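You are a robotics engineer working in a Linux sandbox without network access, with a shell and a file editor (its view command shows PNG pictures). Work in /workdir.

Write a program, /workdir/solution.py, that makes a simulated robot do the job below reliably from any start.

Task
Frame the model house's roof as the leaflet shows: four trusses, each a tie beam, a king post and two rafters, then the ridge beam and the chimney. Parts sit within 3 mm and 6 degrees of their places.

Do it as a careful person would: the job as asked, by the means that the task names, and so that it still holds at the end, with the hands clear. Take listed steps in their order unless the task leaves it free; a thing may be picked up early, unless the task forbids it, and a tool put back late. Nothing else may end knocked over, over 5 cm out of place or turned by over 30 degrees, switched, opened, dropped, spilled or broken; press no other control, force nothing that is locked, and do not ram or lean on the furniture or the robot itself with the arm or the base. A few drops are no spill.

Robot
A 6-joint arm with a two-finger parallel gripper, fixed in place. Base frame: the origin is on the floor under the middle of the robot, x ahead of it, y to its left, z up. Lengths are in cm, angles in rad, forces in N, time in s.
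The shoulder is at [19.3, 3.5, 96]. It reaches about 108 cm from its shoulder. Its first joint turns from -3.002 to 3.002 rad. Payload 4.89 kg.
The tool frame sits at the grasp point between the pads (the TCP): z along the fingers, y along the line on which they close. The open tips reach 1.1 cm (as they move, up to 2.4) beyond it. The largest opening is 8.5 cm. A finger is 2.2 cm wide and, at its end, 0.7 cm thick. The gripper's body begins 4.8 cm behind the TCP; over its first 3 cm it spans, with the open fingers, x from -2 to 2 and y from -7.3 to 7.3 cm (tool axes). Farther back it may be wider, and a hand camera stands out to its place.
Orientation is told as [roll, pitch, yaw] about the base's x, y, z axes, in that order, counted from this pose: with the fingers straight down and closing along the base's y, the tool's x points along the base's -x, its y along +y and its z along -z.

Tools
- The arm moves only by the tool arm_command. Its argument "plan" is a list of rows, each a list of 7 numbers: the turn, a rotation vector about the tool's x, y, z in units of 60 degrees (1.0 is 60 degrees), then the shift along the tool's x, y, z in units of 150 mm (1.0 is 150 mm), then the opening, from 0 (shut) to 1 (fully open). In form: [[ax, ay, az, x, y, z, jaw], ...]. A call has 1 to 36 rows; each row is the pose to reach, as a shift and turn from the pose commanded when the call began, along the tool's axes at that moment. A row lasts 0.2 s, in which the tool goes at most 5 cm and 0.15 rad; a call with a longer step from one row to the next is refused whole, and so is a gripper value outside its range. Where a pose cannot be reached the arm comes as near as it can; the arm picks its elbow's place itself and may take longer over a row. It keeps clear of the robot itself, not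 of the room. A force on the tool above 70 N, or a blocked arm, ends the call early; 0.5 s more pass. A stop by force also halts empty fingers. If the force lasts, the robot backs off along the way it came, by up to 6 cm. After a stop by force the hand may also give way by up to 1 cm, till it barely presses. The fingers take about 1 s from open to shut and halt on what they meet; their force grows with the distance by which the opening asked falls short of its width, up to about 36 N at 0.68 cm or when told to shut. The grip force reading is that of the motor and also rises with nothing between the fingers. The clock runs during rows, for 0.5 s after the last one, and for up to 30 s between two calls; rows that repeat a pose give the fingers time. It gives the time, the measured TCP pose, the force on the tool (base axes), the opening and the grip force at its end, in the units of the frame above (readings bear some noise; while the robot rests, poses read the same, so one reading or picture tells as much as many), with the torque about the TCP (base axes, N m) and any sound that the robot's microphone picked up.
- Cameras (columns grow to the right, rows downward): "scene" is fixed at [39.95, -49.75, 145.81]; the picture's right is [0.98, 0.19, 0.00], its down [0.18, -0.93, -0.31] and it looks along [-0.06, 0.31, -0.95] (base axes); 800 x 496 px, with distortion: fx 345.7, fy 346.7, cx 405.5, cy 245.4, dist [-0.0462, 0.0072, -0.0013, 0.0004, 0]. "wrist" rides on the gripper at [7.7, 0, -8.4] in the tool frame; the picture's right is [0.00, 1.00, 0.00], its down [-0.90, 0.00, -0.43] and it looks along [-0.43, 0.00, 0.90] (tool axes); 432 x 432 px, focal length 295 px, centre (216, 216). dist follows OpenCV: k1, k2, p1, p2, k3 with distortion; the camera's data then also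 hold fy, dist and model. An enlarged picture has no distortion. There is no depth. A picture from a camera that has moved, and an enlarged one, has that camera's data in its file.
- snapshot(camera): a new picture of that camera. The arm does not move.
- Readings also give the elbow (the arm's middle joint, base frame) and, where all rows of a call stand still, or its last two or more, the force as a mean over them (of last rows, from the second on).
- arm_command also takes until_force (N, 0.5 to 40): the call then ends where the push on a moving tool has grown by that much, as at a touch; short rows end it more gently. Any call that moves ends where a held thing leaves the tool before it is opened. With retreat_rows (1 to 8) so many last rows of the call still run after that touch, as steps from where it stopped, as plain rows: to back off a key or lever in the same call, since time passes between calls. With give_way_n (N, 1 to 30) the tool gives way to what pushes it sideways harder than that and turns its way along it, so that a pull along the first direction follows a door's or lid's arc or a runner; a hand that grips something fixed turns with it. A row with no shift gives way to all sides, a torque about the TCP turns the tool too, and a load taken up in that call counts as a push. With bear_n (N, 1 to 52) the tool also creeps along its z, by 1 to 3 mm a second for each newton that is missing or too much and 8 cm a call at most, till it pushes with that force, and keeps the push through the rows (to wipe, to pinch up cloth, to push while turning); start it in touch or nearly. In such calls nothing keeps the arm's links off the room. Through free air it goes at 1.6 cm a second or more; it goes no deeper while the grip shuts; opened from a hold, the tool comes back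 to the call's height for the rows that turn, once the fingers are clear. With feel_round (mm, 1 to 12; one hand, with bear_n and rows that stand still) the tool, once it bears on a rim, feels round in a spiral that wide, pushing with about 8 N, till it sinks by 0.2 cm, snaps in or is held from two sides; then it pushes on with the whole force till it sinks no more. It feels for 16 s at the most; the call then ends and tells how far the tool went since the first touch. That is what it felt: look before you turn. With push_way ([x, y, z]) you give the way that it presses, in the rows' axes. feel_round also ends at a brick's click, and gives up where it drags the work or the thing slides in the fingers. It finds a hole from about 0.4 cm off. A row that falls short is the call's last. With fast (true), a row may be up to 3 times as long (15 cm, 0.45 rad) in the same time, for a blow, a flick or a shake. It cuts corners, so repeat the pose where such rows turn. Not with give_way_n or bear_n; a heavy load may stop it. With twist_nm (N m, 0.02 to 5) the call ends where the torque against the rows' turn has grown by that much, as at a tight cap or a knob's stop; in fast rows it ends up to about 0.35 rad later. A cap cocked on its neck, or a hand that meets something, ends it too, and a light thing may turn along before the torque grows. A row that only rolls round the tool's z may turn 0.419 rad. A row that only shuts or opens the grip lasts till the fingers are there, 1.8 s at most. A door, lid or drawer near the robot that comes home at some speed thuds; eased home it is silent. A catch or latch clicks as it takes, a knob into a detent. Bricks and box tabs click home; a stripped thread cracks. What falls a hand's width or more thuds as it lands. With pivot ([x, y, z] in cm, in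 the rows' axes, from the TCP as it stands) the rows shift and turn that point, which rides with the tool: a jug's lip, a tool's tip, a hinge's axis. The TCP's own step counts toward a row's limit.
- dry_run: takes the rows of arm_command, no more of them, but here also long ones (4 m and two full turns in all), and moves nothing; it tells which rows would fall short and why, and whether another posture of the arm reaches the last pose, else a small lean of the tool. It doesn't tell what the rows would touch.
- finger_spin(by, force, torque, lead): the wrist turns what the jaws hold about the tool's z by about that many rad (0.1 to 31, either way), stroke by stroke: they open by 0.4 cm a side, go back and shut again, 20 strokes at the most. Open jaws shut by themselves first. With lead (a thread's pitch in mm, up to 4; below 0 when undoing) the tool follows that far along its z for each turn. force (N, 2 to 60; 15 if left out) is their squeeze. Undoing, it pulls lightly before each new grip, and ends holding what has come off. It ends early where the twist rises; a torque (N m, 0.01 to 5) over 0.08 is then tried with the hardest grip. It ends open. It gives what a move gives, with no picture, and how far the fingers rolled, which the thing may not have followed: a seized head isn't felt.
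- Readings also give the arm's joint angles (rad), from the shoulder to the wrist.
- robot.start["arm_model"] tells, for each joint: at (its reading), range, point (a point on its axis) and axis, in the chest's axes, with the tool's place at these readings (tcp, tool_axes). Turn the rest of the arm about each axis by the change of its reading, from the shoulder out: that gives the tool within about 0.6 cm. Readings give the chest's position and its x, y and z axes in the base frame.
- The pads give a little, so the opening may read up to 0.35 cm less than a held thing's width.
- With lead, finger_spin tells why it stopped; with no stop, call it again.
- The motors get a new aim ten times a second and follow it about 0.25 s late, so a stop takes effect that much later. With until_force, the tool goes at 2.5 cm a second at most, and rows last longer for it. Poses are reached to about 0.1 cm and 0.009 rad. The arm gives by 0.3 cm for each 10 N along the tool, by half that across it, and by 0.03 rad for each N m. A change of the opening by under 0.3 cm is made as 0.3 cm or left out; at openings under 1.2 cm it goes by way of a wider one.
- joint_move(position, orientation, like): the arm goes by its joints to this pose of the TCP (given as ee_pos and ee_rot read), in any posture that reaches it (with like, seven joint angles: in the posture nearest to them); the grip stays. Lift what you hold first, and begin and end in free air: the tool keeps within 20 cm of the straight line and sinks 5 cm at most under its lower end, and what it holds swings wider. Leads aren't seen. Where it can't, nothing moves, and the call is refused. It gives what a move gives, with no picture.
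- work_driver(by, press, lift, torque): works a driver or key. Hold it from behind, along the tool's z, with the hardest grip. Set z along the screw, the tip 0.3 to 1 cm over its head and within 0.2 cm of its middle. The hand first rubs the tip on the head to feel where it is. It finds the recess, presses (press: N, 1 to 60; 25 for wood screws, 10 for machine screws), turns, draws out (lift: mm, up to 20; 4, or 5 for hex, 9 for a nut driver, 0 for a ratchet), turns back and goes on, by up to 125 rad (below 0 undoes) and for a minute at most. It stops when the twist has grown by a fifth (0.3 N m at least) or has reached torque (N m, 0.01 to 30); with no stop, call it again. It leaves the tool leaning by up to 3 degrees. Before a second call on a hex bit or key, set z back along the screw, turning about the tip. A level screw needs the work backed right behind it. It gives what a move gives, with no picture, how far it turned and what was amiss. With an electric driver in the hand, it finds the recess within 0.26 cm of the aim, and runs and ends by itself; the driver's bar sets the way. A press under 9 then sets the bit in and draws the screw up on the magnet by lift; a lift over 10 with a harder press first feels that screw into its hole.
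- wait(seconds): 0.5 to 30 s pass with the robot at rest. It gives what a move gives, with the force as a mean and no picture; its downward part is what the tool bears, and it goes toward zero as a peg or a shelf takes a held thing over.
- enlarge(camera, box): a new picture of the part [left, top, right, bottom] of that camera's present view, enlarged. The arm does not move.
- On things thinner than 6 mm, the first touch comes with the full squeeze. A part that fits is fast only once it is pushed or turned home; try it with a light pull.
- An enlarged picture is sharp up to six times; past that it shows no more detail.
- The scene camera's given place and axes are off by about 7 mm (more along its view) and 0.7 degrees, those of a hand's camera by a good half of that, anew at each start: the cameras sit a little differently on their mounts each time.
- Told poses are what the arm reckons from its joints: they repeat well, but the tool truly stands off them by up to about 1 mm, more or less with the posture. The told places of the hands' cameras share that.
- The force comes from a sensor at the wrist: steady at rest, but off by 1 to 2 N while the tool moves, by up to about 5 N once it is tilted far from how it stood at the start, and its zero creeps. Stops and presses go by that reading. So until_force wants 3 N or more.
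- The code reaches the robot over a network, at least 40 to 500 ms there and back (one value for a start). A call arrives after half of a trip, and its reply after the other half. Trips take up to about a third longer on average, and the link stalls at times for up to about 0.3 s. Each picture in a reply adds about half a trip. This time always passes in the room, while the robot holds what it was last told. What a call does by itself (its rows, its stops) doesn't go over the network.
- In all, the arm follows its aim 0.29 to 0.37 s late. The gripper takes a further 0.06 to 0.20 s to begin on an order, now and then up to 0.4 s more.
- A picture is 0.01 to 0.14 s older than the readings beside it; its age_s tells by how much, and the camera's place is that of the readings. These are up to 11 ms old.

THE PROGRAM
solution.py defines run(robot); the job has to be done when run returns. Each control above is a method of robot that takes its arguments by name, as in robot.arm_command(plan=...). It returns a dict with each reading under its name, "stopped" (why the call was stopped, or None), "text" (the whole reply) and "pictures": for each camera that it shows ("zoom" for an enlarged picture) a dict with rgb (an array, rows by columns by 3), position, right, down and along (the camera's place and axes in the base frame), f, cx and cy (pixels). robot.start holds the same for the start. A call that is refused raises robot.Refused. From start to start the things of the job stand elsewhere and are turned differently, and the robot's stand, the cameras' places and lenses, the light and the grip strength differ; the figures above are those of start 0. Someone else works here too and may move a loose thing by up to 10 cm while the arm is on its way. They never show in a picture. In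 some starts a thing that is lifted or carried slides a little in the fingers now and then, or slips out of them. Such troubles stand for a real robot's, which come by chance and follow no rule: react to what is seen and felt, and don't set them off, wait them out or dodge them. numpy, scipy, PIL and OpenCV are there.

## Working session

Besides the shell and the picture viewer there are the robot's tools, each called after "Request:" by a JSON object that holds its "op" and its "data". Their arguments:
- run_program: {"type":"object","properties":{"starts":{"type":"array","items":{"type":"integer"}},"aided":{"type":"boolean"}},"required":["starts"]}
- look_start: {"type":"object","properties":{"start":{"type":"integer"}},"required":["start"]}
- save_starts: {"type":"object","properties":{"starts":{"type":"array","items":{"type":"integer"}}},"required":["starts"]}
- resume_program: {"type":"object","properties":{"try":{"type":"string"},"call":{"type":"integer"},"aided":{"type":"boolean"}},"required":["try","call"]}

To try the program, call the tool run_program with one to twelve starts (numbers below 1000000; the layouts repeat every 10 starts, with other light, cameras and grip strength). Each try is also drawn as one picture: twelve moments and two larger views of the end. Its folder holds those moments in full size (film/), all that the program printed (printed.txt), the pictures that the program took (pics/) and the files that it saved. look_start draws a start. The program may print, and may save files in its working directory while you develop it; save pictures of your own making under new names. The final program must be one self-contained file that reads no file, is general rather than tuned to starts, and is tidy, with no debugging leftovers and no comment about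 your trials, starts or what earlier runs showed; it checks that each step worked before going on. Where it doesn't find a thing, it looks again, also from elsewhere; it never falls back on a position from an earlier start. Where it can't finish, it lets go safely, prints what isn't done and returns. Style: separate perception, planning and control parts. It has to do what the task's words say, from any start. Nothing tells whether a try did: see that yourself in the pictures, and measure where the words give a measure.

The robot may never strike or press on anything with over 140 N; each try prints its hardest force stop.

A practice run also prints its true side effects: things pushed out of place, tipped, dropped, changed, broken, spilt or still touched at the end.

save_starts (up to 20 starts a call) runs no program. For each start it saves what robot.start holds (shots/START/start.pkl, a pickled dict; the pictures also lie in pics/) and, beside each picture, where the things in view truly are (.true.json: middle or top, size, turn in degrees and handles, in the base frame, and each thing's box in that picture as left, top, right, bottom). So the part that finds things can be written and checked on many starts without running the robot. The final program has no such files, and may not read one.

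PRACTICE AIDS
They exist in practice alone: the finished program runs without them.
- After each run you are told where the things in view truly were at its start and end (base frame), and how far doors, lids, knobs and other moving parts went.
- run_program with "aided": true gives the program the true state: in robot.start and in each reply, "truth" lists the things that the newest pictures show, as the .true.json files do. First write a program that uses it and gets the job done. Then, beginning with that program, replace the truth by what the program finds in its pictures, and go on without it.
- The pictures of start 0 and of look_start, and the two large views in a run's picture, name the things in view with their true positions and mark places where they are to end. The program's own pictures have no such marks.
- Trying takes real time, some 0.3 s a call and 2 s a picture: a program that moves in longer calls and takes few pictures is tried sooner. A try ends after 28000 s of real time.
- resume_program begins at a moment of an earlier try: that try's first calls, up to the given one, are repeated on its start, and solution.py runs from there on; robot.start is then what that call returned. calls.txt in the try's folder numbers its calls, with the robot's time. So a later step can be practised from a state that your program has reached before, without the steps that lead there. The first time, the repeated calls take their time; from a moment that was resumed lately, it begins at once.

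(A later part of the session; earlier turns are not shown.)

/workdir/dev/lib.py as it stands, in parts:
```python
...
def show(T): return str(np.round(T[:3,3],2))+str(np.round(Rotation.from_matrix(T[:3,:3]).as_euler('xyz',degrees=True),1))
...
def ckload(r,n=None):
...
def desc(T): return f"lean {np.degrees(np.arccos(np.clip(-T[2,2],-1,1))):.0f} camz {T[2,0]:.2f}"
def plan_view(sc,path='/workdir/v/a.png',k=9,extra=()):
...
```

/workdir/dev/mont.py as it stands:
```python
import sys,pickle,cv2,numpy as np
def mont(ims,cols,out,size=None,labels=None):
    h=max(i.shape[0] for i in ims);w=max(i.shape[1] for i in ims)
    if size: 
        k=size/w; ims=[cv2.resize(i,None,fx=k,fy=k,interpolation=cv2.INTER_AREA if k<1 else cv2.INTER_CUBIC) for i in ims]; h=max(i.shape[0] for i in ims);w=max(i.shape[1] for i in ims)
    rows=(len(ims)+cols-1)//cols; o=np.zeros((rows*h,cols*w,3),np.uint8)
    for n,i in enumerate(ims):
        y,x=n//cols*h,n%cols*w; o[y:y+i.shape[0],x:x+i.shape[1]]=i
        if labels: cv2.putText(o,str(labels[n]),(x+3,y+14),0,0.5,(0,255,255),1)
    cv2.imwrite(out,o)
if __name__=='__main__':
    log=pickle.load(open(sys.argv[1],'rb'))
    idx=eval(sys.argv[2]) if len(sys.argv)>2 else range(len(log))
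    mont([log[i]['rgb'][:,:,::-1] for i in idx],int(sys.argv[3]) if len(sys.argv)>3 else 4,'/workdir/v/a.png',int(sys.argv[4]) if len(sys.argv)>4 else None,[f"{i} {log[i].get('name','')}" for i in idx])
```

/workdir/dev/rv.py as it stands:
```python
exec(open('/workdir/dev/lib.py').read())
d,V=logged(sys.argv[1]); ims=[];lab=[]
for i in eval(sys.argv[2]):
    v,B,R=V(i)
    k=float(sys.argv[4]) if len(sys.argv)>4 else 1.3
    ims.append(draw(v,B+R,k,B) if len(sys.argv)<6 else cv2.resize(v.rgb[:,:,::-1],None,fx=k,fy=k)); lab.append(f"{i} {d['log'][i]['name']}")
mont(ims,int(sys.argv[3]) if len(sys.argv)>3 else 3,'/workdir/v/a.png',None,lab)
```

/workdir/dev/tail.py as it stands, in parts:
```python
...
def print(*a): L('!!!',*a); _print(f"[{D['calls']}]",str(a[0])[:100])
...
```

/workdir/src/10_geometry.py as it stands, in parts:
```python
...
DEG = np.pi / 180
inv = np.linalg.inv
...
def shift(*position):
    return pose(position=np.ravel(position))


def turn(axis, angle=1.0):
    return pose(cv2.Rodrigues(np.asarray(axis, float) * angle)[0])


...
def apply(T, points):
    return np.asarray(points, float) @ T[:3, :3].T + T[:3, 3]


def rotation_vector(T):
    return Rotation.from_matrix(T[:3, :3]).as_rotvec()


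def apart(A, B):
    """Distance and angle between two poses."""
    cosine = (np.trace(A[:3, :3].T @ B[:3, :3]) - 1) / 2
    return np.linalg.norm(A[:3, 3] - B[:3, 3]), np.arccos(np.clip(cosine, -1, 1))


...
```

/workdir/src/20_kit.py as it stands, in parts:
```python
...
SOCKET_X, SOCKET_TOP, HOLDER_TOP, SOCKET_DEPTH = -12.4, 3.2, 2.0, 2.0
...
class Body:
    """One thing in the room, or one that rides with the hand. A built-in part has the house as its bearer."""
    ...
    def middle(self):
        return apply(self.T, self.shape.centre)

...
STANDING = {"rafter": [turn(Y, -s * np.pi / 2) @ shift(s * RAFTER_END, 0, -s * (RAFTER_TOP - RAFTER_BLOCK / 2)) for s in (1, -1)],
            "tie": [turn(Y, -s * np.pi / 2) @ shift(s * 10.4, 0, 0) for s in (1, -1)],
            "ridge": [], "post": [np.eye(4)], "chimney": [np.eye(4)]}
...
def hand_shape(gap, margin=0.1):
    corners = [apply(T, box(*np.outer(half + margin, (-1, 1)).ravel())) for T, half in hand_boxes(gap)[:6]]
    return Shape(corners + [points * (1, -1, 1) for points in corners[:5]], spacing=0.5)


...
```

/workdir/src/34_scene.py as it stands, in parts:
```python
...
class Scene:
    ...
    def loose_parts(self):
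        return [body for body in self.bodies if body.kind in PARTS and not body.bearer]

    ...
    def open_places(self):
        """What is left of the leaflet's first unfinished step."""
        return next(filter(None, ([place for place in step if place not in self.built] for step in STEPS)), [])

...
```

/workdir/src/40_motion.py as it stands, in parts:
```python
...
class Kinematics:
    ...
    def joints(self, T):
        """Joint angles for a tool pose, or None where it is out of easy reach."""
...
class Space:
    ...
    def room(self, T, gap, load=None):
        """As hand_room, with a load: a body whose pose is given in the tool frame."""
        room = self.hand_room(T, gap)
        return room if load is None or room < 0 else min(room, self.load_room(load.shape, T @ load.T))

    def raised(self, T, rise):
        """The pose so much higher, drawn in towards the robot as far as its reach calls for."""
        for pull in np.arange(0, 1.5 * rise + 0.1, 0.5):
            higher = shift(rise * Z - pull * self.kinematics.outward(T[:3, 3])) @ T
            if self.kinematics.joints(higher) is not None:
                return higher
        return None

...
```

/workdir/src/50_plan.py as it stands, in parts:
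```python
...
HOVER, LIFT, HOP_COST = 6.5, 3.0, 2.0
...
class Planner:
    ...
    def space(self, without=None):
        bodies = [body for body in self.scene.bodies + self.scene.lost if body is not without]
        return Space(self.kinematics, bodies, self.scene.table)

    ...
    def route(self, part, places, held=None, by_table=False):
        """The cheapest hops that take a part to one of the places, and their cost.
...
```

```bash
cd /workdir && export OMP_NUM_THREADS=1 OPENBLAS_NUM_THREADS=1 && cat > dev/lean.py <<'E'
exec(open('/workdir/dev/lib.py').read())
import re
for s in range(50,60):
    d=pickle.load(open(f'/workdir/runs/021_start{s}/log.pkl','rb'))
    out=[]
    for i,p in enumerate(d['log']):
        if p['name'].split()[1]!='take': continue
        B=[Body(k,T) for k,T in p['bodies']]
        for sup in B:
            if sup.kind not in('holder','house'): continue
            fl=sup.T@(shift(0,0,0) if sup.kind=='holder' else shift(SOCKET_X,0,1.2))
            for b in B:
                if b.kind!='rafter' or abs(b.T[2,0])<.98 or np.linalg.norm(b.middle[:2]-fl[:2,3])>4: continue
                if np.linalg.norm(apply(p['tool'],(0,0,6.5))-b.middle)>6: continue
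                k=0 if b.T[2,0]<0 else 1
                c=[(apart(fl@turn(Z,q*np.pi/2)@S,b.T)[1],fl@turn(Z,q*np.pi/2)@S,j) for q in range(4) for j,S in enumerate(STANDING['rafter'])]
                a,T,j=min(c,key=lambda c:c[0]); e=inv(T)@b.T
                out.append(f"{s} {sup.kind} end{j} rot {(rotation_vector(e)/DEG).round(1)} sh {e[:3,3].round(2)} {desc(p['tool'])}")
    print('\n'.join(out[:7]))
E
python dev/lean.py
```

```text
50 holder end0 rot [-0.2  1.6 -0. ] sh [ 0.08  0.17 -0.17] lean 28 camz -0.48
50 holder end0 rot [-0.8  1.8  0.4] sh [ 0.04  0.11 -0.11] lean 28 camz -0.47
50 holder end0 rot [-0.4  1.6  0.1] sh [ 0.06  0.08 -0.14] lean 29 camz -0.48
50 holder end0 rot [-0.   1.8 -0.1] sh [ 0.07  0.09 -0.15] lean 28 camz -0.48
50 holder end0 rot [-0.9  1.5  0.5] sh [ 0.07  0.08 -0.11] lean 28 camz -0.48
51 holder end0 rot [-0.2  2.  -0.1] sh [-0.01 -0.04 -0.08] lean 2 camz 0.00
51 holder end0 rot [-0.5  1.9  0.1] sh [ 0.06  0.06 -0.15] lean 58 camz -0.85
51 holder end0 rot [ 0.2  1.9 -0.1] sh [ 0.02  0.1  -0.09] lean 2 camz 0.03
51 holder end0 rot [-0.   2.4  0.1] sh [-0.05 -0.05 -0.11] lean 28 camz -0.46
51 house end0 rot [-0.3  0.8  0.3] sh [ 0.04  0.07 -0.04] lean 15 camz -0.26
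51 holder end1 rot [ 0.1  4.8 -0.1] sh [ 0.18 -0.    0.28] lean 56 camz 0.56
51 holder end0 rot [-0.   1.7  0. ] sh [ 0.02  0.1  -0.12] lean 2 camz 0.03
52 holder end1 rot [-0.2  4.9  0.1] sh [0.14 0.   0.25] lean 55 camz 0.57
52 holder end0 rot [-0.2  2.   0.2] sh [-0.07 -0.01 -0.06] lean 43 camz 0.69
52 holder end0 rot [-0.1  1.7  0.1] sh [-0.03  0.   -0.18] lean 58 camz -0.85
52 house end0 rot [0.  0.3 0.2] sh [0.08 0.15 0.02] lean 15 camz 0.25
52 holder end0 rot [-0.   1.8 -0. ] sh [ 0.06  0.04 -0.18] lean 58 camz -0.85
52 house end0 rot [ 0.7  0.5 -0.2] sh [-0.04  0.05  0.13] lean 15 camz 0.26
52 holder end0 rot [-0.4  2.2  0.1] sh [ 0.05 -0.01 -0.18] lean 58 camz -0.85
53 holder end0 rot [-0.   1.8 -0. ] sh [-0.32  0.01 -0.04] lean 29 camz -0.48
53 holder end0 rot [-0.2  1.8 -0. ] sh [-0.3   0.06 -0.04] lean 29 camz -0.48
53 holder end0 rot [-0.3  1.8  0. ] sh [-0.32 -0.03 -0.04] lean 29 camz -0.48
53 house end1 rot [-0.7  3.3  0.4] sh [-0.    0.14  0.13] lean 12 camz 0.21
53 house end1 rot [-0.1  3.6  0.1] sh [0.14 0.05 0.17] lean 76 camz 0.97
53 house end1 rot [-0.1  3.4  0. ] sh [0.09 0.04 0.2 ] lean 12 camz 0.20
53 house end1 rot [-0.1  3.   0.1] sh [0.18 0.01 0.2 ] lean 76 camz 0.97
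54 holder end0 rot [ 0.1  1.8 -0.1] sh [-0.06  0.03 -0.08] lean 29 camz -0.48
54 holder end0 rot [-0.1  1.7  0. ] sh [-0.05  0.05 -0.09] lean 29 camz -0.48
54 house end1 rot [ 1.1  3.3 -0.5] sh [ 0.06 -0.04  0.21] lean 12 camz 0.21
54 house end1 rot [-0.   3.4 -0. ] sh [0.1  0.01 0.16] lean 76 camz 0.97
54 house end1 rot [ 0.1  3.3 -0.1] sh [0.01 0.01 0.23] lean 12 camz 0.20
54 house end1 rot [-0.   3.4  0. ] sh [0.1  0.01 0.12] lean 75 camz 0.97
54 house end1 rot [ 0.   3.4 -0. ] sh [0.04 0.01 0.17] lean 12 camz 0.20
55 house end1 rot [ 0.3  2.9 -0.6] sh [ 0.14 -0.11  0.11] lean 66 camz 0.71
56 holder end0 rot [-0.3  1.7  0. ] sh [-0.07 -0.02 -0.13] lean 28 camz -0.47
56 holder end0 rot [-0.8  1.7  0.2] sh [-0.05 -0.01 -0.13] lean 29 camz -0.48
56 holder end0 rot [ 0.3  1.8 -0.1] sh [-0.01 -0.16 -0.11] lean 28 camz -0.47
56 holder end0 rot [ 0.6  1.9 -0. ] sh [-0.1  -0.05 -0.12] lean 14 camz -0.24
56 house end0 rot [ 0.3  0.2 -0.2] sh [ 0.02  0.06 -0.02] lean 15 camz -0.26
56 holder end0 rot [-3.3  1.7  1.8] sh [-0.03 -0.12 -0.12] lean 28 camz -0.47
56 house end0 rot [ 0.4  0.2 -0.3] sh [ 0.02  0.02 -0.01] lean 15 camz -0.26
57 holder end0 rot [ 0.1  2.1 -0.3] sh [ 0.02 -0.07 -0.09] lean 28 camz -0.47
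57 holder end0 rot [-0.2  1.7  0.1] sh [ 0.03  0.07 -0.12] lean 28 camz -0.48
57 holder end0 rot [0.  1.8 0.1] sh [-0.09  0.04 -0.13] lean 14 camz -0.23
57 house end1 rot [0.3 3.6 0. ] sh [ 0.04 -0.03  0.15] lean 12 camz 0.21
57 holder end1 rot [-0.3  4.7  0.2] sh [0.16 0.05 0.3 ] lean 54 camz 0.59
57 holder end1 rot [1.4 5.  0.2] sh [ 0.03 -0.24  0.58] lean 56 camz 0.56
57 holder end0 rot [ 0.1  1.8 -0.1] sh [ 0.01  0.07 -0.11] lean 28 camz -0.47
58 holder end1 rot [ 0.9  5.1 -0.5] sh [0.05 0.05 0.37] lean 5 camz 0.09
58 holder end1 rot [-0.   4.2  0.1] sh [0.39 0.   0.12] lean 1 camz 0.02
58 holder end1 rot [ 0.2  5.1 -0.1] sh [0.02 0.05 0.18] lean 55 camz 0.59
58 holder end0 rot [0.1 1.8 0.2] sh [-0.04  0.09 -0.1 ] lean 28 camz -0.47
58 holder end0 rot [-0.4  2.   0.2] sh [-0.02  0.   -0.14] lean 28 camz -0.47
59 house end0 rot [-0.3  0.   0. ] sh [ 0.05  0.04 -0.03] lean 30 camz -0.50
59 holder end0 rot [-0.3  1.6  0.2] sh [-0.09  0.   -0.03] lean 15 camz 0.26
59 holder end0 rot [0.  1.7 0.1] sh [-0.11  0.17 -0.05] lean 15 camz 0.26
59 holder end0 rot [ 0.5  2.2 -0.1] sh [ 0.05  0.1  -0.16] lean 28 camz -0.47
59 holder end0 rot [-0.4  2.2  0.2] sh [ 0.02  0.05 -0.15] lean 28 camz -0.47
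59 holder end0 rot [-0.4  2.2  0.2] sh [ 0.03  0.07 -0.1 ] lean 28 camz -0.48
59 house end0 rot [0.8 0.6 0.2] sh [0.11 0.15 0.03] lean 15 camz -0.25
```

```bash
cd /workdir && dev/lg 021_start53 345 372 220; echo; dev/lg 021_start53 728 830 220
```

```text
[345] sight pic 117 load 0.87 slid [0.01 -0.03] -0.1 house 0.91 [-0.01 0.] off [-0.01 -0.05 1.74] [-0.2 -0.2 0.3]
[347] press True twist 0.04 dF [-0.1 0. 0.7] short [0.02 -0.01 0.04]
[348] press False twist 0.11 dF [-0.1 0.2 -0.3] short [0.02 0.09 0.66]
[349] sight pic 118 load 0.84 slid [0.07 -0.07] 0.9 house 0.91 [-0.02 0.02] off [0. 0.05 0.57] [0. -1.2 -0.]
[351] sight pic 119 load 0.92 slid [0.02 -0.06] 0.6 house 0.90 [-0.01 -0.03] off [-0.03 0.01 2.63] [0.1 -1.7 0.]
[353] sight pic 120 load 0.99 slid [0.17 -0.6] -2.3 house 0.89 [0. 0.] off [-0.37 0.03 2.19] [-0.2 2.5 0.]
[355] press True twist 0.06 dF [0.3 -0.1 0.2] short [-0.05 0.02 0.03]
[356] press True twist 0.07 dF [-0.5 -0.9 5.5] short [-0.06 0.03 0.24]
[357] sight pic 121 load 1.04 slid [-0.01 0.] 0.0 house 0.92 [0.01 -0.] off [-0.08 -0.01 0.02] [0.3 0.1 0.1]
[358] grip 3.0 gap 3.04 0.0 F [-0.9, 0.7, 2.0]
[360] follow pic 122 rafter True 0.95 False [45.13 61.68 83.11][-0.1 0.3 137.9] moved [0. 0.02 -0.02][0. 0.5 0.2]
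[360] ENTER rafter 3 on the chimney's side True [0.06 0.02 -0.02][-0.2 0.5 0.2]
[360] route rafter [38.6 81.7 75.2] 14.7 [(1.6, 2.4, 'house', 'lean 45 camz -0.71'), (1.4, 3.0, 'house', 'lean 15 camz -0.26')] 2.3s
[360] route rafter [31.3 96.7 75.3] 14.3 [(1.6, 2.4, 'house', 'lean 45 camz -0.71'), (1.4, 3.0, 'house', 'lean 15 camz -0.26')] 2.2s
[360] route rafter [57.7 67.4 74.8] inf [] 0.1s
[360] route rafter [19.4 62. 74.7] 11.9 [(1.6, 2.4, 'holder', 'lean 60 camz 0.87'), (1.4, 3.0, 'house', 'lean 60 camz 0.86')] 0.5s
[360] TAKE rafter [19.35 62.03 74.74][89. -0.4 133.7] tip [3.8 0. -1.8] lean 30 camz -0.49
[363] follow pic 123 rafter True 0.93 False [19.37 62. 74.73][89.5 -0.2 133.8] moved [-0.04 -0.01 -0.01][0.5 0. -0.2]
[369] examine pic 125 rafter False 0.05 False [19.37 62. 74.73][89.5 -0.2 133.8] moved [0. 0. 0.][0. 0. -0.]
[369] LOSE rafter [19.4 62. 74.7] 0.05
[369] !!! Trying again: the fingers met something on their way to a rafter.

[728] follow pic 237 rafter True 0.84 False [36.73 65.33 79.82][176.1 87.1 -46.] moved [0.01 0.01 0.21][-0. 2.2 -0.]
[728] !!! Trying again: a rafter lies otherwise than thought.
[728] route rafter [36.7 65.3 79.8] 34.9 [(1.4, 3.0, 'house', 'lean 15 camz 0.26'), (1.4, 3.0, 'house', 'lean 15 camz -0.26')] 5.9s
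[728] route rafter [38.6 81.7 75.2] inf [] 2.1s
[728] route rafter [57.7 67.4 74.8] inf [] 0.1s
[728] TAKE rafter [36.73 65.33 79.82][176.1 87.1 -46.] tip [1. 0. 0.3] lean 12 camz 0.21
[731] follow pic 238 rafter True 0.89 False [36.75 65.33 79.88][177.1 86.8 -45.1] moved [-0.06 -0.01 -0.02][0.1 0.3 -0.]
[733] grip 0 gap 1.41 20.4 F [-0.1, -0.7, 1.5]
[734] PUT house
[736] sight pic 239 load 1.04 slid [-0.05 0.04] 0.4 house 0.93 [-0.04 -0.02] off [0.1 0.07 14.95] [-0. 0.4 0.1]
[739] sight pic 240 load 1.02 slid [-0.02 0.01] -0.1 house 0.86 [0.04 0.01] off [-0.02 -0. 2.55] [-0. -0.5 0.1]
[740] press True twist 0.05 dF [-0.4 0.6 0.] short [-0.02 -0.04 -0.03]
[741] press False twist 0.06 dF [0.2 -0.3 0.4] short [0.02 -0.02 0.21]
[742] sight pic 241 load 1.04 slid [0. 0.] -0.0 house 0.78 [0.01 0.03] off [0.01 -0.02 0.01] [-0. 0.2 0.]
[743] grip 3.0 gap 3.0 0.2 F [-0.4, -0.3, 1.1]
[745] follow pic 242 rafter True 0.82 False [36.9 65.19 79.81][166.3 89.3 -55.8] moved [0.06 0. 0.04][-0.1 0.8 0.1]
[745] route rafter [36.9 65.2 79.8] 29.8 [(1.4, 2.2, 'house', 'lean 15 camz -0.26')] 6.8s
[745] route rafter [38.6 81.7 75.2] inf [] 2.4s
[745] route rafter [57.7 67.4 74.8] inf [] 0.1s
[745] TAKE rafter [36.9 65.19 79.81][166.3 89.3 -55.8] tip [0.2 0. -1.2] lean 76 camz 0.97
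[748] follow pic 243 rafter True 0.82 False [36.71 65.32 79.83][175.5 87.3 -46.5] moved [-0.02 0.04 0.22][-0.1 2. 0.]
[750] grip 0 gap 1.41 19.8 F [-1.2, 0.8, 2.9]
[751] PUT rafter 2 on the far side
[754] sight pic 244 load 1.02 slid [-0.02 0.06] 0.3 house 0.91 [-0.01 -0.04] off [0.38 0.02 9.56] [0.1 0. -0.2]
[757] sight pic 245 load 1.01 slid [-0.01 0.] 0.1 house 0.92 [0.04 0.05] off [-0.05 -0.06 1.79] [0.1 0.1 -0.3]
[759] press True twist 0.05 dF [-0.5 -0.2 -0.1] short [-0.01 -0.03 0.02]
[760] press True twist 0.03 dF [-0.4 -0.2 5.4] short [-0.01 -0.04 0.2]
[761] sight pic 246 load 0.84 slid [-0.4 -0.14] 9.6 house 0.91 [0.01 0.] off [0.39 -0.03 0.19] [0.1 9.7 -0.]
[763] sight pic 247 load 0.95 slid [0.41 0.17] -9.8 house 0.91 [-0.01 -0.04] off [-0.01 0.03 2.5] [-0. -0.1 0.2]
[765] sight pic 248 load 1.00 slid [-0. 0.01] 0.1 house 0.92 [0.01 0.03] off [-0.02 -0.01 1.67] [0. 0. 0.3]
[766] press True twist 0.01 dF [-0.2 -0.2 0.1] short [-0.01 -0. -0.04]
[767] press True twist 0.06 dF [-0.6 -1.2 6.1] short [-0. -0.01 0.24]
[768] sight pic 249 load 0.81 slid [-0.59 0.22] 32.2 house 0.90 [-0. -0.] off [0.76 -0.02 -0.11] [0. 32.2 -0.4]
[770] sight pic 250 load 0.68 slid [0.57 -0.54] -6.7 house 0.93 [-0.04 -0.03] off [0.1 -0.01 2.77] [0.1 25.5 -0.2]
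[770] !!! Trying again: the hand has no room to put the rafter down.
[770] route rafter [49.6 49.5 85.9] 34.5 [(1.4, 0.0, 'house', 'lean 49 camz 0.76'), (1.4, 3.0, 'house', 'lean 15 camz -0.26')] 5.4s
[770] PUT house
[772] sight pic 251 load 0.71 slid [-0.17 -0.13] 4.7 house 0.88 [-0.18 -0.06] off [-0.05 -0. 14.86] [0.2 -4.9 0.3]
[776] sight pic 252 load 0.76 slid [0. -0.] 0.1 house 0.80 [0.04 -0.] off [-0.07 -0.05 3.26] [-0.1 -0.3 0.2]
[779] sight pic 253 load 0.76 slid [0.03 -0.01] 0.3 house 0.85 [-0.01 -0.01] off [0.03 0.01 3.37] [0. 0. -0.2]
[782] sight pic 254 load 0.75 slid [0.03 -0.01] 0.3 house 0.83 [-0.01 0.02] off [0.01 0.02 3.34] [0. -0.3 -0.3]
[785] sight pic 255 load 0.73 slid [0.05 -0.01] 0.5 house 0.89 [0.02 0.02] off [0.03 -0.04 3.38] [0.1 -0.7 0.2]
[788] sight pic 256 load 0.72 slid [-0.18 0.68] -3.0 house 0.82 [0. -0.] off [0.33 0.03 2.79] [0.1 3. 0.3]
[788] !!! Trying again: the rafter does not go into its place.
[788] route rafter [37.1 65. 82.7] 41.9 [(1.4, 0.0, 'holder', 'lean 46 camz 0.72'), (1.4, 3.0, 'house', 'lean 0 camz 0.00'), (1.4, 3.0, 'house', 'lean 15 camz -0.26')] 6.1s
[788] PUT holder
[791] sight pic 257 load 0.74 slid [0.16 -0.1] -1.7 holder 0.99 [0. 0.03] off [0.02 0.11 5.18] [-1.7 0.3 -0.2]
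[794] sight pic 258 load 0.78 slid [0. -0.01] 0.0 holder 0.54 [-0. -0.] off [0.01 -0.01 2.48] [-0.4 0.2 -0.2]
[795] press False twist 0.05 dF [-0.4 0. 1.] short [-0.01 -0.03 0.85]
[797] sight pic 259 load 0.77 slid [0.02 -0.] -0.0 holder 0.51 [0.02 -0.02] off [0.01 -0.04 3.31] [-0.2 0.2 -0.2]
[799] sight pic 260 load 0.73 slid [0.01 -0.01] -0.0 holder 0.54 [-0.01 0.] off [0.01 -0.04 2.43] [0.1 -0.2 0.3]
[800] press False twist 0.05 dF [0.4 -0.4 0.7] short [-0.04 -0.06 0.84]
[802] sight pic 261 load 0.75 slid [0.01 -0.02] 0.1 holder 0.97 [0.02 0.23] off [-0.01 0.25 3.33] [0.1 -0.2 0.3]
[804] sight pic 262 load 0.78 slid [0.01 -0.01] -0.1 holder 0.55 [-0.03 -0.2] off [-0.02 -0.25 2.45] [-0.3 0.2 -0.1]
[806] press False twist 0.01 dF [0.1 0.5 -2.8] short [0.01 0. 0.89]
[807] send 2 [8.0] False off [-0.4 -0.18 -2.23] 0.002 F [-1.9, -1.4, 1.2] M [0.06, -0.13, -0.07] gap 1.41 stopped in row 2: it sank and bears again, or is held from t 
[808] press False twist 0.09 dF [-0.1 0.2 -0.2] short [-0.24 -0.12 0.39]
[815] examine pic 265 holder True 0.66 True [37.74 85.54 73.93][0. 0. 132.4] moved [0.08 -1. 0.][0. -0. -1.6]
[815] !!! Trying again: the holder may have moved.
[815] TAKE STOCK
[821] ROOF house 0.81 [-0.04 0.09] [0.66, 0.82, 0.86, 0.75, 0.71, 0.71, 0.73, 0.78, 0.68, 0.83, 0.94, 0.92, 0.84]
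```

```bash
cd /workdir && export OMP_NUM_THREADS=1 OPENBLAS_NUM_THREADS=1 && python dev/rv.py 021_start53 "(245,246,248,249,252,258)" 3 1.3
```

```text
(no output)
```

View /workdir/v/a.png

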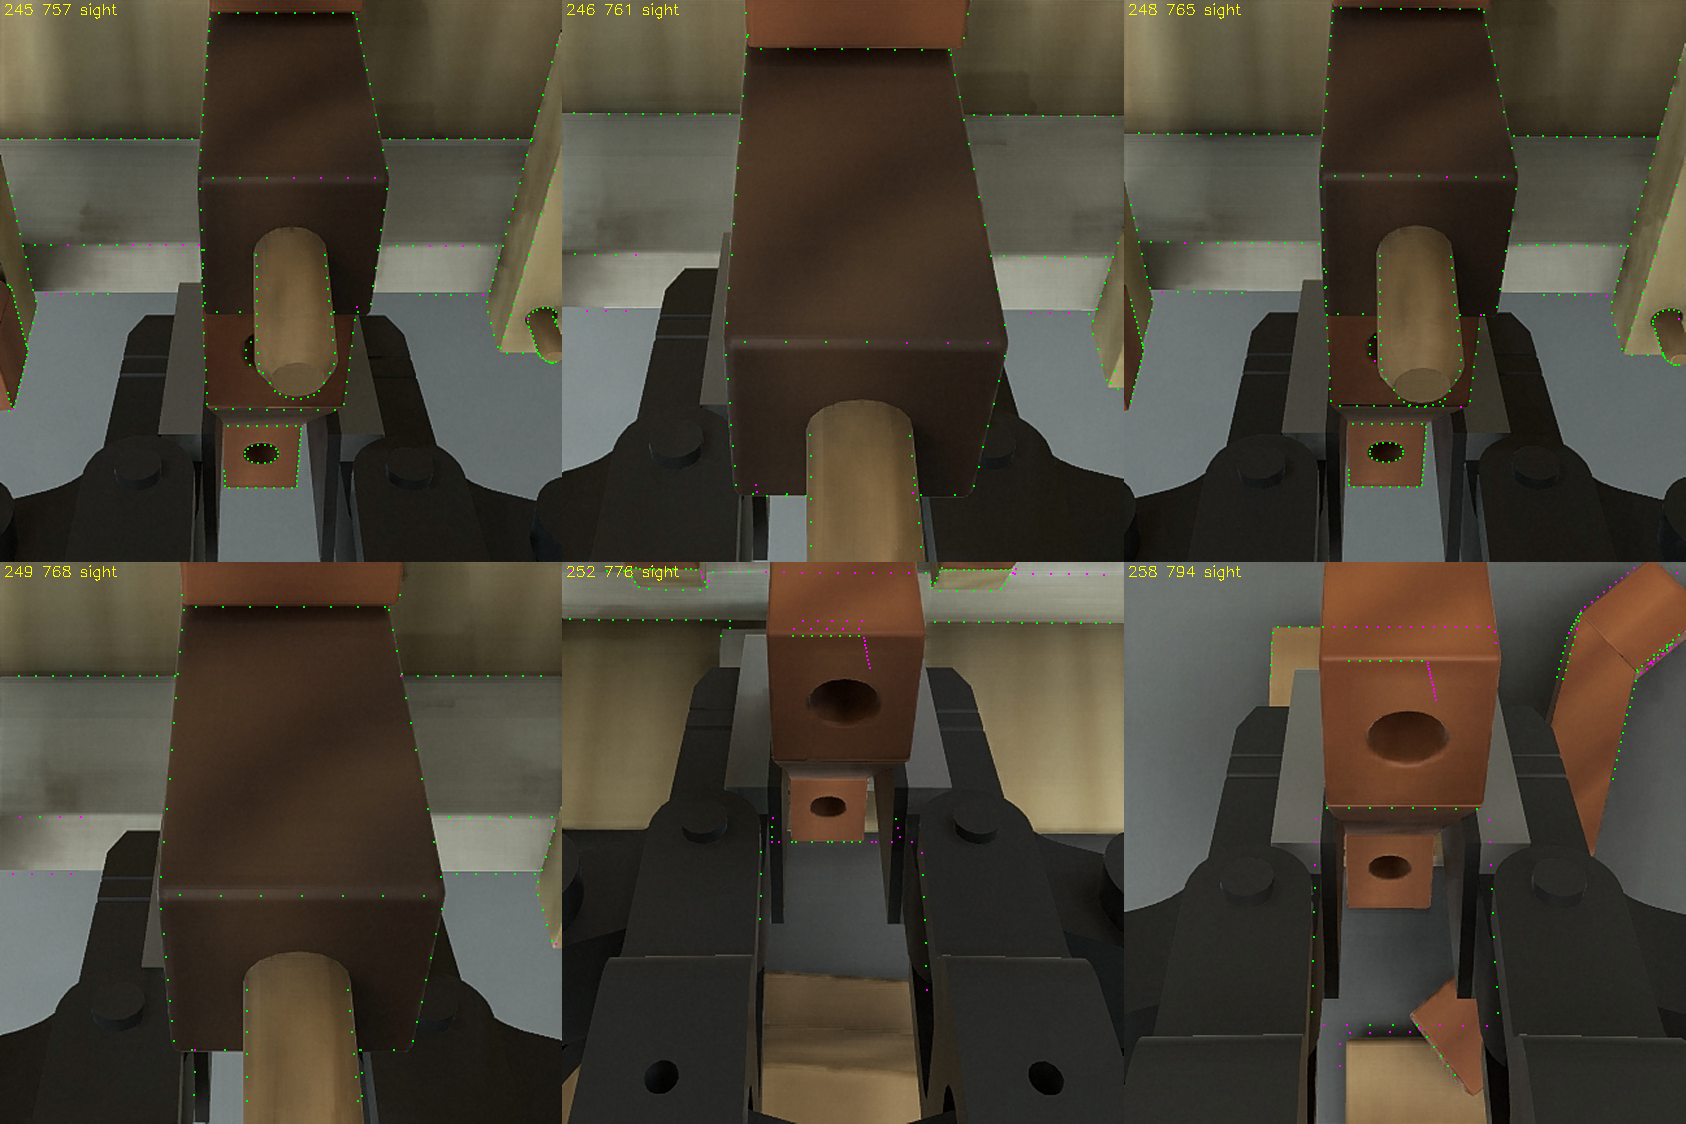

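```bash
cd /workdir && dev/lg 021_start55 60 80 200; echo ...; dev/lg 021_start55 322 380 200 | head -50
```

```text
[60] sight pic 25 load 0.92 slid [-0.01 -0.] 0.2 house 0.91 [-0. 0.01] off [0.01 -0.01 -0.04] [-0.2 -0.2 -0.1]
[61] grip 3.0 gap 2.99 0.0 F [-0.7, -0.6, 0.3]
[63] follow pic 26 tie True 0.85 False [54.31 36.8 79.86][-0. 0.2 -46.3] moved [-0.03 -0. 0.2][0.1 0.5 0.2]
[63] ENTER tie beam 1 True [-0.03 -0.02 -0.03][-0.1 0.3 0.]
[63] route tie [62.2 19.1 74.7] 4.2 [(1.4, 3.0, 'house', 'lean 0 camz 0.00')] 0.3s
[63] TAKE tie [62.17 19.15 74.68][0. -0. 140.4] tip [1.7 0. -0.2] lean 0 camz 0.00
[66] follow pic 27 tie True 0.88 True [62.21 19.06 74.68][0. -0. 140.4] moved [-0.09 0.04 0.][0. 0. -0.]
[72] examine pic 29 tie True 0.85 True [55.85 20.5 74.68][-0. -0. -37.7] moved [5.82 2.95 -0.][-0. -0. -178.]
[72] !!! Trying again: the fingers met something on their way to a tie.
[72] route tie [55.9 20.5 74.7] 4.2 [(1.4, 3.0, 'house', 'lean 0 camz 0.00')] 0.3s
[72] TAKE tie [55.85 20.5 74.68][-0. -0. -37.7] tip [1.7 0. -0.2] lean 0 camz 0.00
[74] follow pic 30 tie True 0.91 True [55.74 20.57 74.68][-0. -0. -37.7] moved [-0.13 -0.02 0.][0. 0. -0.]
[76] grip 0 gap 1.41 22.0 F [-0.7, -0.6, 0.4]
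[77] PUT tie beam 2
[80] sight pic 31 load 0.87 slid [0.01 -0.02] 0.2 house 0.85 [-0. -0.06] off [0.03 0.07 5.58] [0.3 0.1 0.1]
...
[322] sight pic 109 load 0.83 slid [0.02 -0.02] 0.1 house 0.74 [0.01 0.08] off [-0.05 -0.03 2.44] [0.1 0.2 -0.]
[324] press False twist 0.18 dF [1.1 0.3 0.] short [-0.02 0.05 0.44]
[326] sight pic 110 load 0.85 slid [-0.01 -0.] -0.1 house 0.81 [-0.02 -0.01] off [-0.06 0.03 3.16] [0.1 0.1 0.]
[328] sight pic 111 load 0.86 slid [0.02 -0.01] 0.0 house 0.77 [-0. -0.] off [0.07 0.02 2.6] [0. -0.4 -0.1]
[330] press False twist 0.13 dF [1.3 1.2 1.4] short [-0.01 -0. 0.3]
[332] sight pic 112 load 0.84 slid [-0.01 0.] 0.0 house 0.77 [-0. -0.] off [0.04 -0.03 3.25] [-0.1 -0.5 0.]
[334] sight pic 113 load 0.84 slid [0.01 -0.] 0.0 house 0.77 [-0. 0.02] off [0.08 0.02 2.55] [0.1 -0. -0.]
[336] press False twist 0.03 dF [0.6 0.3 0.8] short [-0. -0.02 0.41]
[337] send 2 [8.0] True off [0.13 -0.04 -0.27] 0.034 F [-4.0, 4.3, 8.7] M [0.36, -0.23, 0.07] gap 1.61 
[338] press False twist 0.15 dF [2.1 -3.2 -7.3] short [0.1 -0.1 1.89]
[339] sight pic 114 load 0.71 slid [0.13 -0.6] -1.0 house 0.79 [-0.01 -0.04] off [0.06 -0.32 1.83] [1.8 -0.3 2.5]
[341] sight pic 115 load 0.77 slid [-0.05 0.01] -0.5 house 0.79 [-0. 0.03] off [0.24 -0.41 3.34] [1.3 -0.3 2.2]
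[343] sight pic 116 load 0.78 slid [0.01 0.01] -0.2 house 0.79 [0.03 -0.02] off [-0.04 0.02 2.57] [0.1 0.1 -0.1]
[344] press False twist 0.11 dF [-0.7 0.5 0.7] short [-0.05 0.08 0.46]
[345] send 2 [8.0] False off [-0.03 -0.09 -0.33] 0.064 F [-1.2, 3.7, 7.6] M [0.34, -0.4, -0.03] gap 1.65 [] 
[346] press False twist 0.20 dF [0.4 -3.6 -6.7] short [-0.09 -0.03 1.92]
[347] sight pic 117 load 0.67 slid [0.24 -0.74] -2.6 house 0.82 [-0.01 -0.01] off [-0.01 -0.55 1.84] [3.1 -1.1 1.7]
[349] sight pic 118 load 0.70 slid [-0.02 0.05] -0.3 house 0.81 [0.03 0.02] off [-0.01 -0.65 3.39] [2.9 -1.2 1.1]
[351] sight pic 119 load 0.73 slid [-0.01 0.01] -0.1 house 0.80 [-0. 0.03] off [-0.01 -0.05 2.51] [-0. 0.2 -0.1]
[353] press False twist 0.14 dF [0.2 0.1 0.3] short [-0.05 -0. 0.56]
[354] send 2 [8.0] False off [-0.26 0.17 -0.49] 0.071 F [2.1, -3.5, 6.7] M [-0.26, -0.59, -0.04] gap 1.67 [] 
[355] press False twist 0.08 dF [-0.3 1.3 -6.] short [-0.2 0.18 1.82]
[356] sight pic 120 load 0.52 slid [0.21 -0.07] 4.9 house 0.82 [0.06 -0.06] off [-0.16 -0.29 1.58] [-4.5 -1.7 3.2]
[358] sight pic 121 load 0.67 slid [-0.06 -0.01] -0.7 house 0.81 [-0.15 -0.03] off [-0.47 -0.3 3.12] [-4.2 -0.1 2.9]
[358] !!! Trying again: the rafter does not go into its place.
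[358] route rafter [50.5 53.4 83.2] 13.8 [(1.6, 0.0, 'holder', 'lean 67 camz -0.92'), (1.4, 3.0, 'holder', 'lean 0 camz -0.00'), (1.4, 3.0, 'house', 'lean 60 camz 0.87')] 0.3s
[358] PUT holder
[361] sight pic 122 load 0.70 slid [0.04 -0.] -0.1 holder 1.00 [0.1 0.06] off [0.15 0. 4.94] [-0.1 0.2 -0.3]
[364] sight pic 123 load 0.66 slid [-0.03 -0.05] -0.3 holder 0.98 [-0.04 -0.01] off [-0.07 -0.07 2.44] [-0.1 0.4 -0.]
[366] press True twist 0.00 dF [0.9 0.7 0.1] short [0.02 -0.01 0.04]
[367] press False twist 0.02 dF [-1. -0.2 0.6] short [0.06 0.01 0.56]
[368] sight pic 124 load 0.70 slid [-0.7 0.27] -7.4 holder 0.84 [0.04 -0.] off [-0.95 0.1 0.77] [-0.2 7.5 0.]
[370] sight pic 125 load 0.65 slid [0.03 0.03] 0.2 holder 0.96 [-0.02 0.01] off [-0.93 0.08 3.66] [-0.2 7.2 0.2]
[372] sight pic 126 load 0.86 slid [0.08 1.21] 17.5 holder 0.94 [-0.01 0.02] off [0. 0.1 2.14] [-0.5 -17.6 0.8]
[374] press False twist 0.07 dF [0.1 -0.3 0.7] short [-0. 0.01 0.42]
[376] sight pic 127 load 0.94 slid [-0.02 0.06] 0.1 holder 0.96 [-0.03 0.01] off [-0.05 0.04 3.32] [-0.4 -0.3 -0.]
[376] !!! Trying again: the hand has no room to put the rafter down.
[376] route rafter [45.8 73. 82.2] inf [] 0.0s
[376] route rafter [45.8 73. 82.2] 16.5 [(1.6, 0.0, None, 'lean 13 camz 0.22'), (1.35, 2.15, 'holder', 'lean 54 camz -0.59'), (1.4, 3.0, 'house', 'lean 60 camz 0.87')] 4.1s
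[376] PUT None
[377] !!! Trying again: no clear way for the arm.
[377] TAKE STOCK
[378] !!! Trying again: no clear way for the arm.
[378] route rafter [45.7 73. 92.2] inf [] 0.1s
[378] route rafter [45.7 73. 92.2] 16.5 [(1.6, 0.0, None, 'lean 13 camz 0.22'), (1.35, 2.15, 'holder', 'lean 54 camz -0.59'), (1.4, 3.0, 'house', 'lean 60 camz 0.87')] 4.2s
[378] PUT None
[379] !!! Trying again: no clear way for the arm.
[379] route rafter [45.7 73. 97.2] inf [] 0.1s
[379] route rafter [45.7 73. 97.2] 16.5 [(1.6, 0.0, None, 'lean 13 camz 0.22'), (1.35, 2.15, 'holder', 'lean 54 camz -0.59'), (1.4, 3.0, 'house', 'lean 60 camz 0.87')] 3.9s
[379] PUT None
```

```bash
cd /workdir && dev/lg 021_start58 255 300 180; echo ...; dev/lg 021_start58 485 505 200 | head -24
```

```text
[255] sight pic 85 load 0.93 slid [-0. -0.] -0.3 house 0.92 [-0. 0.01] off [0.08 0.03 2.41] [-0.1 0.4 -0.4]
[257] sight pic 86 load 0.93 slid [0. -0.] -0.1 house 0.92 [0.01 0.01] off [-0.01 -0.09 1.75] [0.2 0.1 0.2]
[259] press True twist 0.04 dF [-0.9 0.7 7.1] short [0.04 0.03 0.3]
[260] press False twist 0.02 dF [1.2 -1. -5.9] short [0.05 -0.02 1.24]
[261] sight pic 87 load 0.92 slid [0. 0.01] -0.2 house 0.90 [0.02 -0.03] off [-0. 0.07 1.03] [0.2 0.3 0.2]
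[263] sight pic 88 load 0.92 slid [-0. -0.] -0.0 house 0.90 [-0.01 0.02] off [0.04 -0.01 2.45] [0.2 0.3 -0.1]
[265] sight pic 89 load 0.91 slid [0. -0.01] -0.1 house 0.89 [-0.01 0.02] off [-0.08 -0.04 1.7] [-0.3 0.1 0.2]
[267] press True twist 0.14 dF [-1.9 0.9 7.3] short [-0. -0.01 0.29]
[268] press False twist 0.13 dF [1.9 -1. -6.2] short [0.03 -0.01 1.23]
[269] sight pic 90 load 0.92 slid [0. -0.] -0.1 house 0.90 [0. -0.03] off [0. 0.05 1.02] [0. -0.2 0.2]
[271] sight pic 91 load 0.92 slid [0.01 -0.] -0.1 house 0.91 [-0.01 -0.01] off [0.03 0.05 2.48] [-0.1 -0. 0.2]
[273] sight pic 92 load 0.93 slid [0. -0.01] 0.0 house 0.91 [-0.01 0.01] off [0.06 -0. 1.71] [0.4 0.2 -0.3]
[275] press True twist 0.12 dF [-1.1 -0.1 7.5] short [-0.05 0.02 0.29]
[276] press False twist 0.06 dF [0.9 -0.6 -6.4] short [-0.03 -0. 1.24]
[277] sight pic 93 load 0.93 slid [-0. -0.] -0.1 house 0.92 [0.01 0.01] off [-0. -0.05 1.04] [0. -0. -0.3]
[279] sight pic 94 load 0.92 slid [0. -0.01] -0.2 house 0.91 [0.03 -0.02] off [0.04 -0.01 2.45] [0. 0.1 -0.3]
[279] !!! Trying again: the post does not go into its place.
[279] route post [66.2 -17. 86.8] 6.2 [(1.4, 0.0, 'holder', 'lean 1 camz 0.03'), (1.48, 3.08, 'house', 'lean 0 camz 0.00')] 0.1s
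[279] PUT holder
[282] sight pic 95 load 0.93 slid [0.01 -0.01] 0.1 holder 0.96 [-0.02 -0.01] off [-0.02 -0.13 5.03] [-0.2 0.2 0.3]
[285] sight pic 96 load 0.93 slid [0. -0.] 0.0 holder 0.98 [-0.01 -0.] off [-0.05 -0.08 2.55] [-0.2 0.2 0.4]
[287] press True twist 0.03 dF [-0.2 -0.1 -0.3] short [-0.06 0.05 0.04]
[288] press True twist 0.05 dF [-0.8 0.1 2.5] short [-0.05 0.05 0.16]
[289] sight pic 97 load 0.90 slid [-0. -0.01] 0.0 holder 0.96 [-0.01 -0.] off [-0.05 -0.05 -0.03] [-0. -0.3 0.1]
[290] grip 3.0 gap 3.0 0.0 F [-0.5, 0.3, 0.4]
[292] follow pic 98 post True 0.90 False [70.66 13.98 74.01][-0. -1.7 179.7] moved [0.13 -0.07 0.16][-0.3 -1.7 -0.1]
[292] route post [70.8 14. 78.9] 3.7 [(1.48, 3.08, 'house', 'lean 0 camz 0.00')] 0.1s
[292] TAKE post [70.66 13.98 74.01][-0. -1.7 179.7] tip [0. 0. 6.4] lean 2 camz 0.00
[295] follow pic 99 post True 0.90 False [70.8 13.92 74.11][-0. -0.2 179.7] moved [-0.14 0.06 0.11][0. 1.5 -0.]
[297] grip 0 gap 1.48 22.7 F [-0.1, 0.5, 0.4]
[298] PUT king post 4
[300] sight pic 100 load 0.92 slid [-0.05 0.05] -0.0 house 0.81 [0.08 0.04] off [-0.08 -0.04 10.83] [0.2 0.1 -0.1]
...
[486] follow pic 157 rafter True 0.89 False [43.83 25.08 75.05][108.7 8.7 -121.3] moved [-0.02 -0.1 0.05][0.1 -0.1 -0.3]
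[488] grip 0 gap 1.36 22.9 F [-1.1, -0.4, 0.9]
[489] PUT holder
[492] sight pic 158 load 0.97 slid [-0.1 0.44] 1.2 holder 1.00 [-0. -0.] off [0.47 -0.16 4.85] [0.3 -1.2 0.6]
[495] sight pic 159 load 1.01 slid [0. -0.] -0.0 holder 0.99 [0.01 -0.02] off [0. -0.08 2.49] [0. -0.1 0.1]
[497] press True twist 0.10 dF [0.2 0.1 0.9] short [0.04 -0.06 0.05]
[498] press True twist 0.03 dF [0.2 -0.4 2.6] short [0. -0.01 0.13]
[499] sight pic 160 load 1.01 slid [0.01 -0.01] 0.0 holder 0.98 [-0.02 0.] off [-0.01 0.01 -0.05] [-0.1 -0.2 0.]
[500] grip 2.95 gap 2.96 0.1 F [0.9, 1.0, 7.5]
[502] follow pic 161 rafter True 0.95 False [72.55 13.89 78.63][-3.9 -88.1 2.] moved [0.03 -0.07 -0.07][-0.9 1.9 -0.1]
[502] route rafter [72.6 13.9 78.6] 4.8 [(1.4, 3.0, 'house', 'lean 60 camz 0.87')] 0.2s
[502] TAKE rafter [72.55 13.89 78.63][-3.9 -88.1 2.] tip [-1.2 0. -0.6] lean 28 camz -0.47
[503] !!! Trying again: no clear way for the arm.
[503] route rafter [72.6 13.9 78.6] 5.3 [(1.4, 3.0, 'house', 'lean 60 camz 0.87')] 0.1s
[503] TAKE rafter [72.55 13.89 78.63][-3.9 -88.1 2.] tip [0.8 0. -1.1] lean 28 camz -0.47
[504] !!! Trying again: no clear way for the arm.
[504] route rafter [72.6 13.9 78.6] 5.4 [(1.4, 3.0, 'house', 'lean 30 camz 0.50')] 0.2s
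[504] TAKE rafter [72.55 13.89 78.63][-3.9 -88.1 2.] tip [1. 0. -1.3] lean 58 camz -0.85
[505] send 10 [20] False off [-0.14 -0.16 -3.] 0.005 F [0.8, 0.9, 6.9] M [0.96, -0.1, -0.15] gap 2.96 [] 
[505] !!! Trying again: no clear way for the arm.
[505] TAKE STOCK
```

```bash
cd /workdir && export OMP_NUM_THREADS=1 OPENBLAS_NUM_THREADS=1 && cat > dev/t1.py <<'E'
exec(open('/workdir/dev/lib.py').read())
s=ckload('021_start58',502); sc=s.scene; k=s.kinematics; pl=s.planner
print(show(s.arm.aim),desc(s.arm.aim),k.joints(s.arm.aim),s.arm.reading['joint angles'])
print(k.low,k.high,k.base,k.upper,k.fore,k.hand)
sp=pl.space(); print(sp.room(s.arm.aim,3.0))
part=[b for b in sc.loose_parts() if np.linalg.norm(b.middle-(72.6,13.9,78.6))<1][0]
hops,c=pl.route(part,sc.open_places()[:1]); T=part.T@hops[0].grasp.T@shift(0,0,-HOVER)
print(show(T),k.joints(T),sp.room(T,3.0))
for h in np.arange(0,30,2.5):
    for A in (s.arm.aim,T):
        U=sp.raised(A,h); print(h,None if U is None else (U[:3,3].round(1),round(sp.room(U,3.0),2),k.joints(U)),end=' | ')
    print()
plan_view(sc,extra=[Body('hand',s.arm.aim,hand_shape(3.0)),Body('hand',T,hand_shape(3.0))],k=7)
E
python dev/t1.py
```

```text
[74.93 22.69 82.05][113.7 -53.7 -29.5] lean 76 camz 0.81 None [0.405, 1.438, 0.0, 0.255, 0.541, 2.522, -0.942]
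[-2.907 -1.598  0.3   -1.092  0.4   -2.994] [2.907 1.895 2.7   4.705 2.74  2.994] [ 6.    0.   95.99] 42.503561910087996 39.197247671994866 24.208393
-9.0
[68.93 14.02 85.3 ][-179.9   28.1  178.3] [0.02  0.485 2.024 2.999 1.597 0.045] 2.8237182294114365
0.0 None | 0.0 (array([68.9, 14. , 85.3]), np.float64(2.82), array([0.02 , 0.485, 2.024, 2.999, 1.597, 0.045])) | 
2.5 (array([74.5, 22.5, 84.5]), 3.0, array([ 0.405,  1.374,  0.322,  0.546,  2.52 , -0.942])) | 2.5 (array([68.9, 14. , 87.8]), 3.0, array([0.02 , 0.434, 2.012, 2.935, 1.597, 0.045])) | 
5.0 (array([74. , 22.4, 87. ]), 3.0, array([ 0.406,  1.319,  0.37 ,  0.54 ,  2.519, -0.942])) | 5.0 (array([68.9, 14. , 90.3]), 3.0, array([0.02 , 0.386, 1.996, 2.871, 1.597, 0.045])) | 
7.5 (array([74. , 22.4, 89.5]), 3.0, array([ 0.406,  1.303,  0.339,  0.493,  2.519, -0.942])) | 7.5 (array([68.9, 14. , 92.8]), 3.0, array([0.02 , 0.341, 1.976, 2.805, 1.597, 0.045])) | 
10.0 (array([73.5, 22.2, 92. ]), 3.0, array([ 0.406,  1.259,  0.365,  0.474,  2.519, -0.941])) | 10.0 (array([68.9, 14. , 95.3]), 3.0, array([0.02 , 0.299, 1.952, 2.74 , 1.597, 0.045])) | 
12.5 (array([73.5, 22.2, 94.5]), 3.0, array([ 0.406,  1.255,  0.31 ,  0.415,  2.519, -0.941])) | 12.5 (array([68.9, 14. , 97.8]), 3.0, array([0.02 , 0.261, 1.924, 2.674, 1.597, 0.045])) | 
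15.0 (array([73. , 22.1, 97. ]), 3.0, array([ 0.407,  1.221,  0.313,  0.385,  2.518, -0.941])) | 15.0 (array([ 68.9,  14. , 100.3]), 3.0, array([0.02 , 0.227, 1.893, 2.609, 1.597, 0.045])) | 
17.5 (array([72.6, 21.9, 99.5]), 3.0, array([ 0.407,  1.194,  0.304,  0.348,  2.518, -0.941])) | 17.5 (array([ 68.9,  14. , 102.8]), 3.0, array([0.02 , 0.196, 1.858, 2.543, 1.597, 0.045])) | 
20.0 (array([ 71.6,  21.6, 102. ]), 3.0, array([ 0.408,  1.137,  0.354,  0.341,  2.517, -0.94 ])) | 20.0 (array([ 68.9,  14. , 105.3]), 3.0, array([0.02 , 0.17 , 1.819, 2.478, 1.597, 0.045])) | 
22.5 (array([ 71.1,  21.4, 104.5]), 3.0, array([ 0.409,  1.121,  0.322,  0.292,  2.516, -0.94 ])) | 22.5 (array([ 68.9,  14. , 107.8]), 3.0, array([0.02 , 0.147, 1.777, 2.414, 1.597, 0.045])) | 
25.0 (array([ 70.2,  21.1, 107. ]), 3.0, array([ 0.41 ,  1.077,  0.346,  0.27 ,  2.515, -0.939])) | 25.0 (array([ 68.9,  14. , 110.3]), 3.0, array([0.02 , 0.128, 1.732, 2.349, 1.597, 0.045])) | 
27.5 (array([ 69.2,  20.8, 109.5]), 3.0, array([ 0.411,  1.038,  0.356,  0.241,  2.514, -0.938])) | 27.5 (array([ 68.9,  14. , 112.8]), 3.0, array([0.02 , 0.113, 1.683, 2.285, 1.597, 0.045])) | 
```

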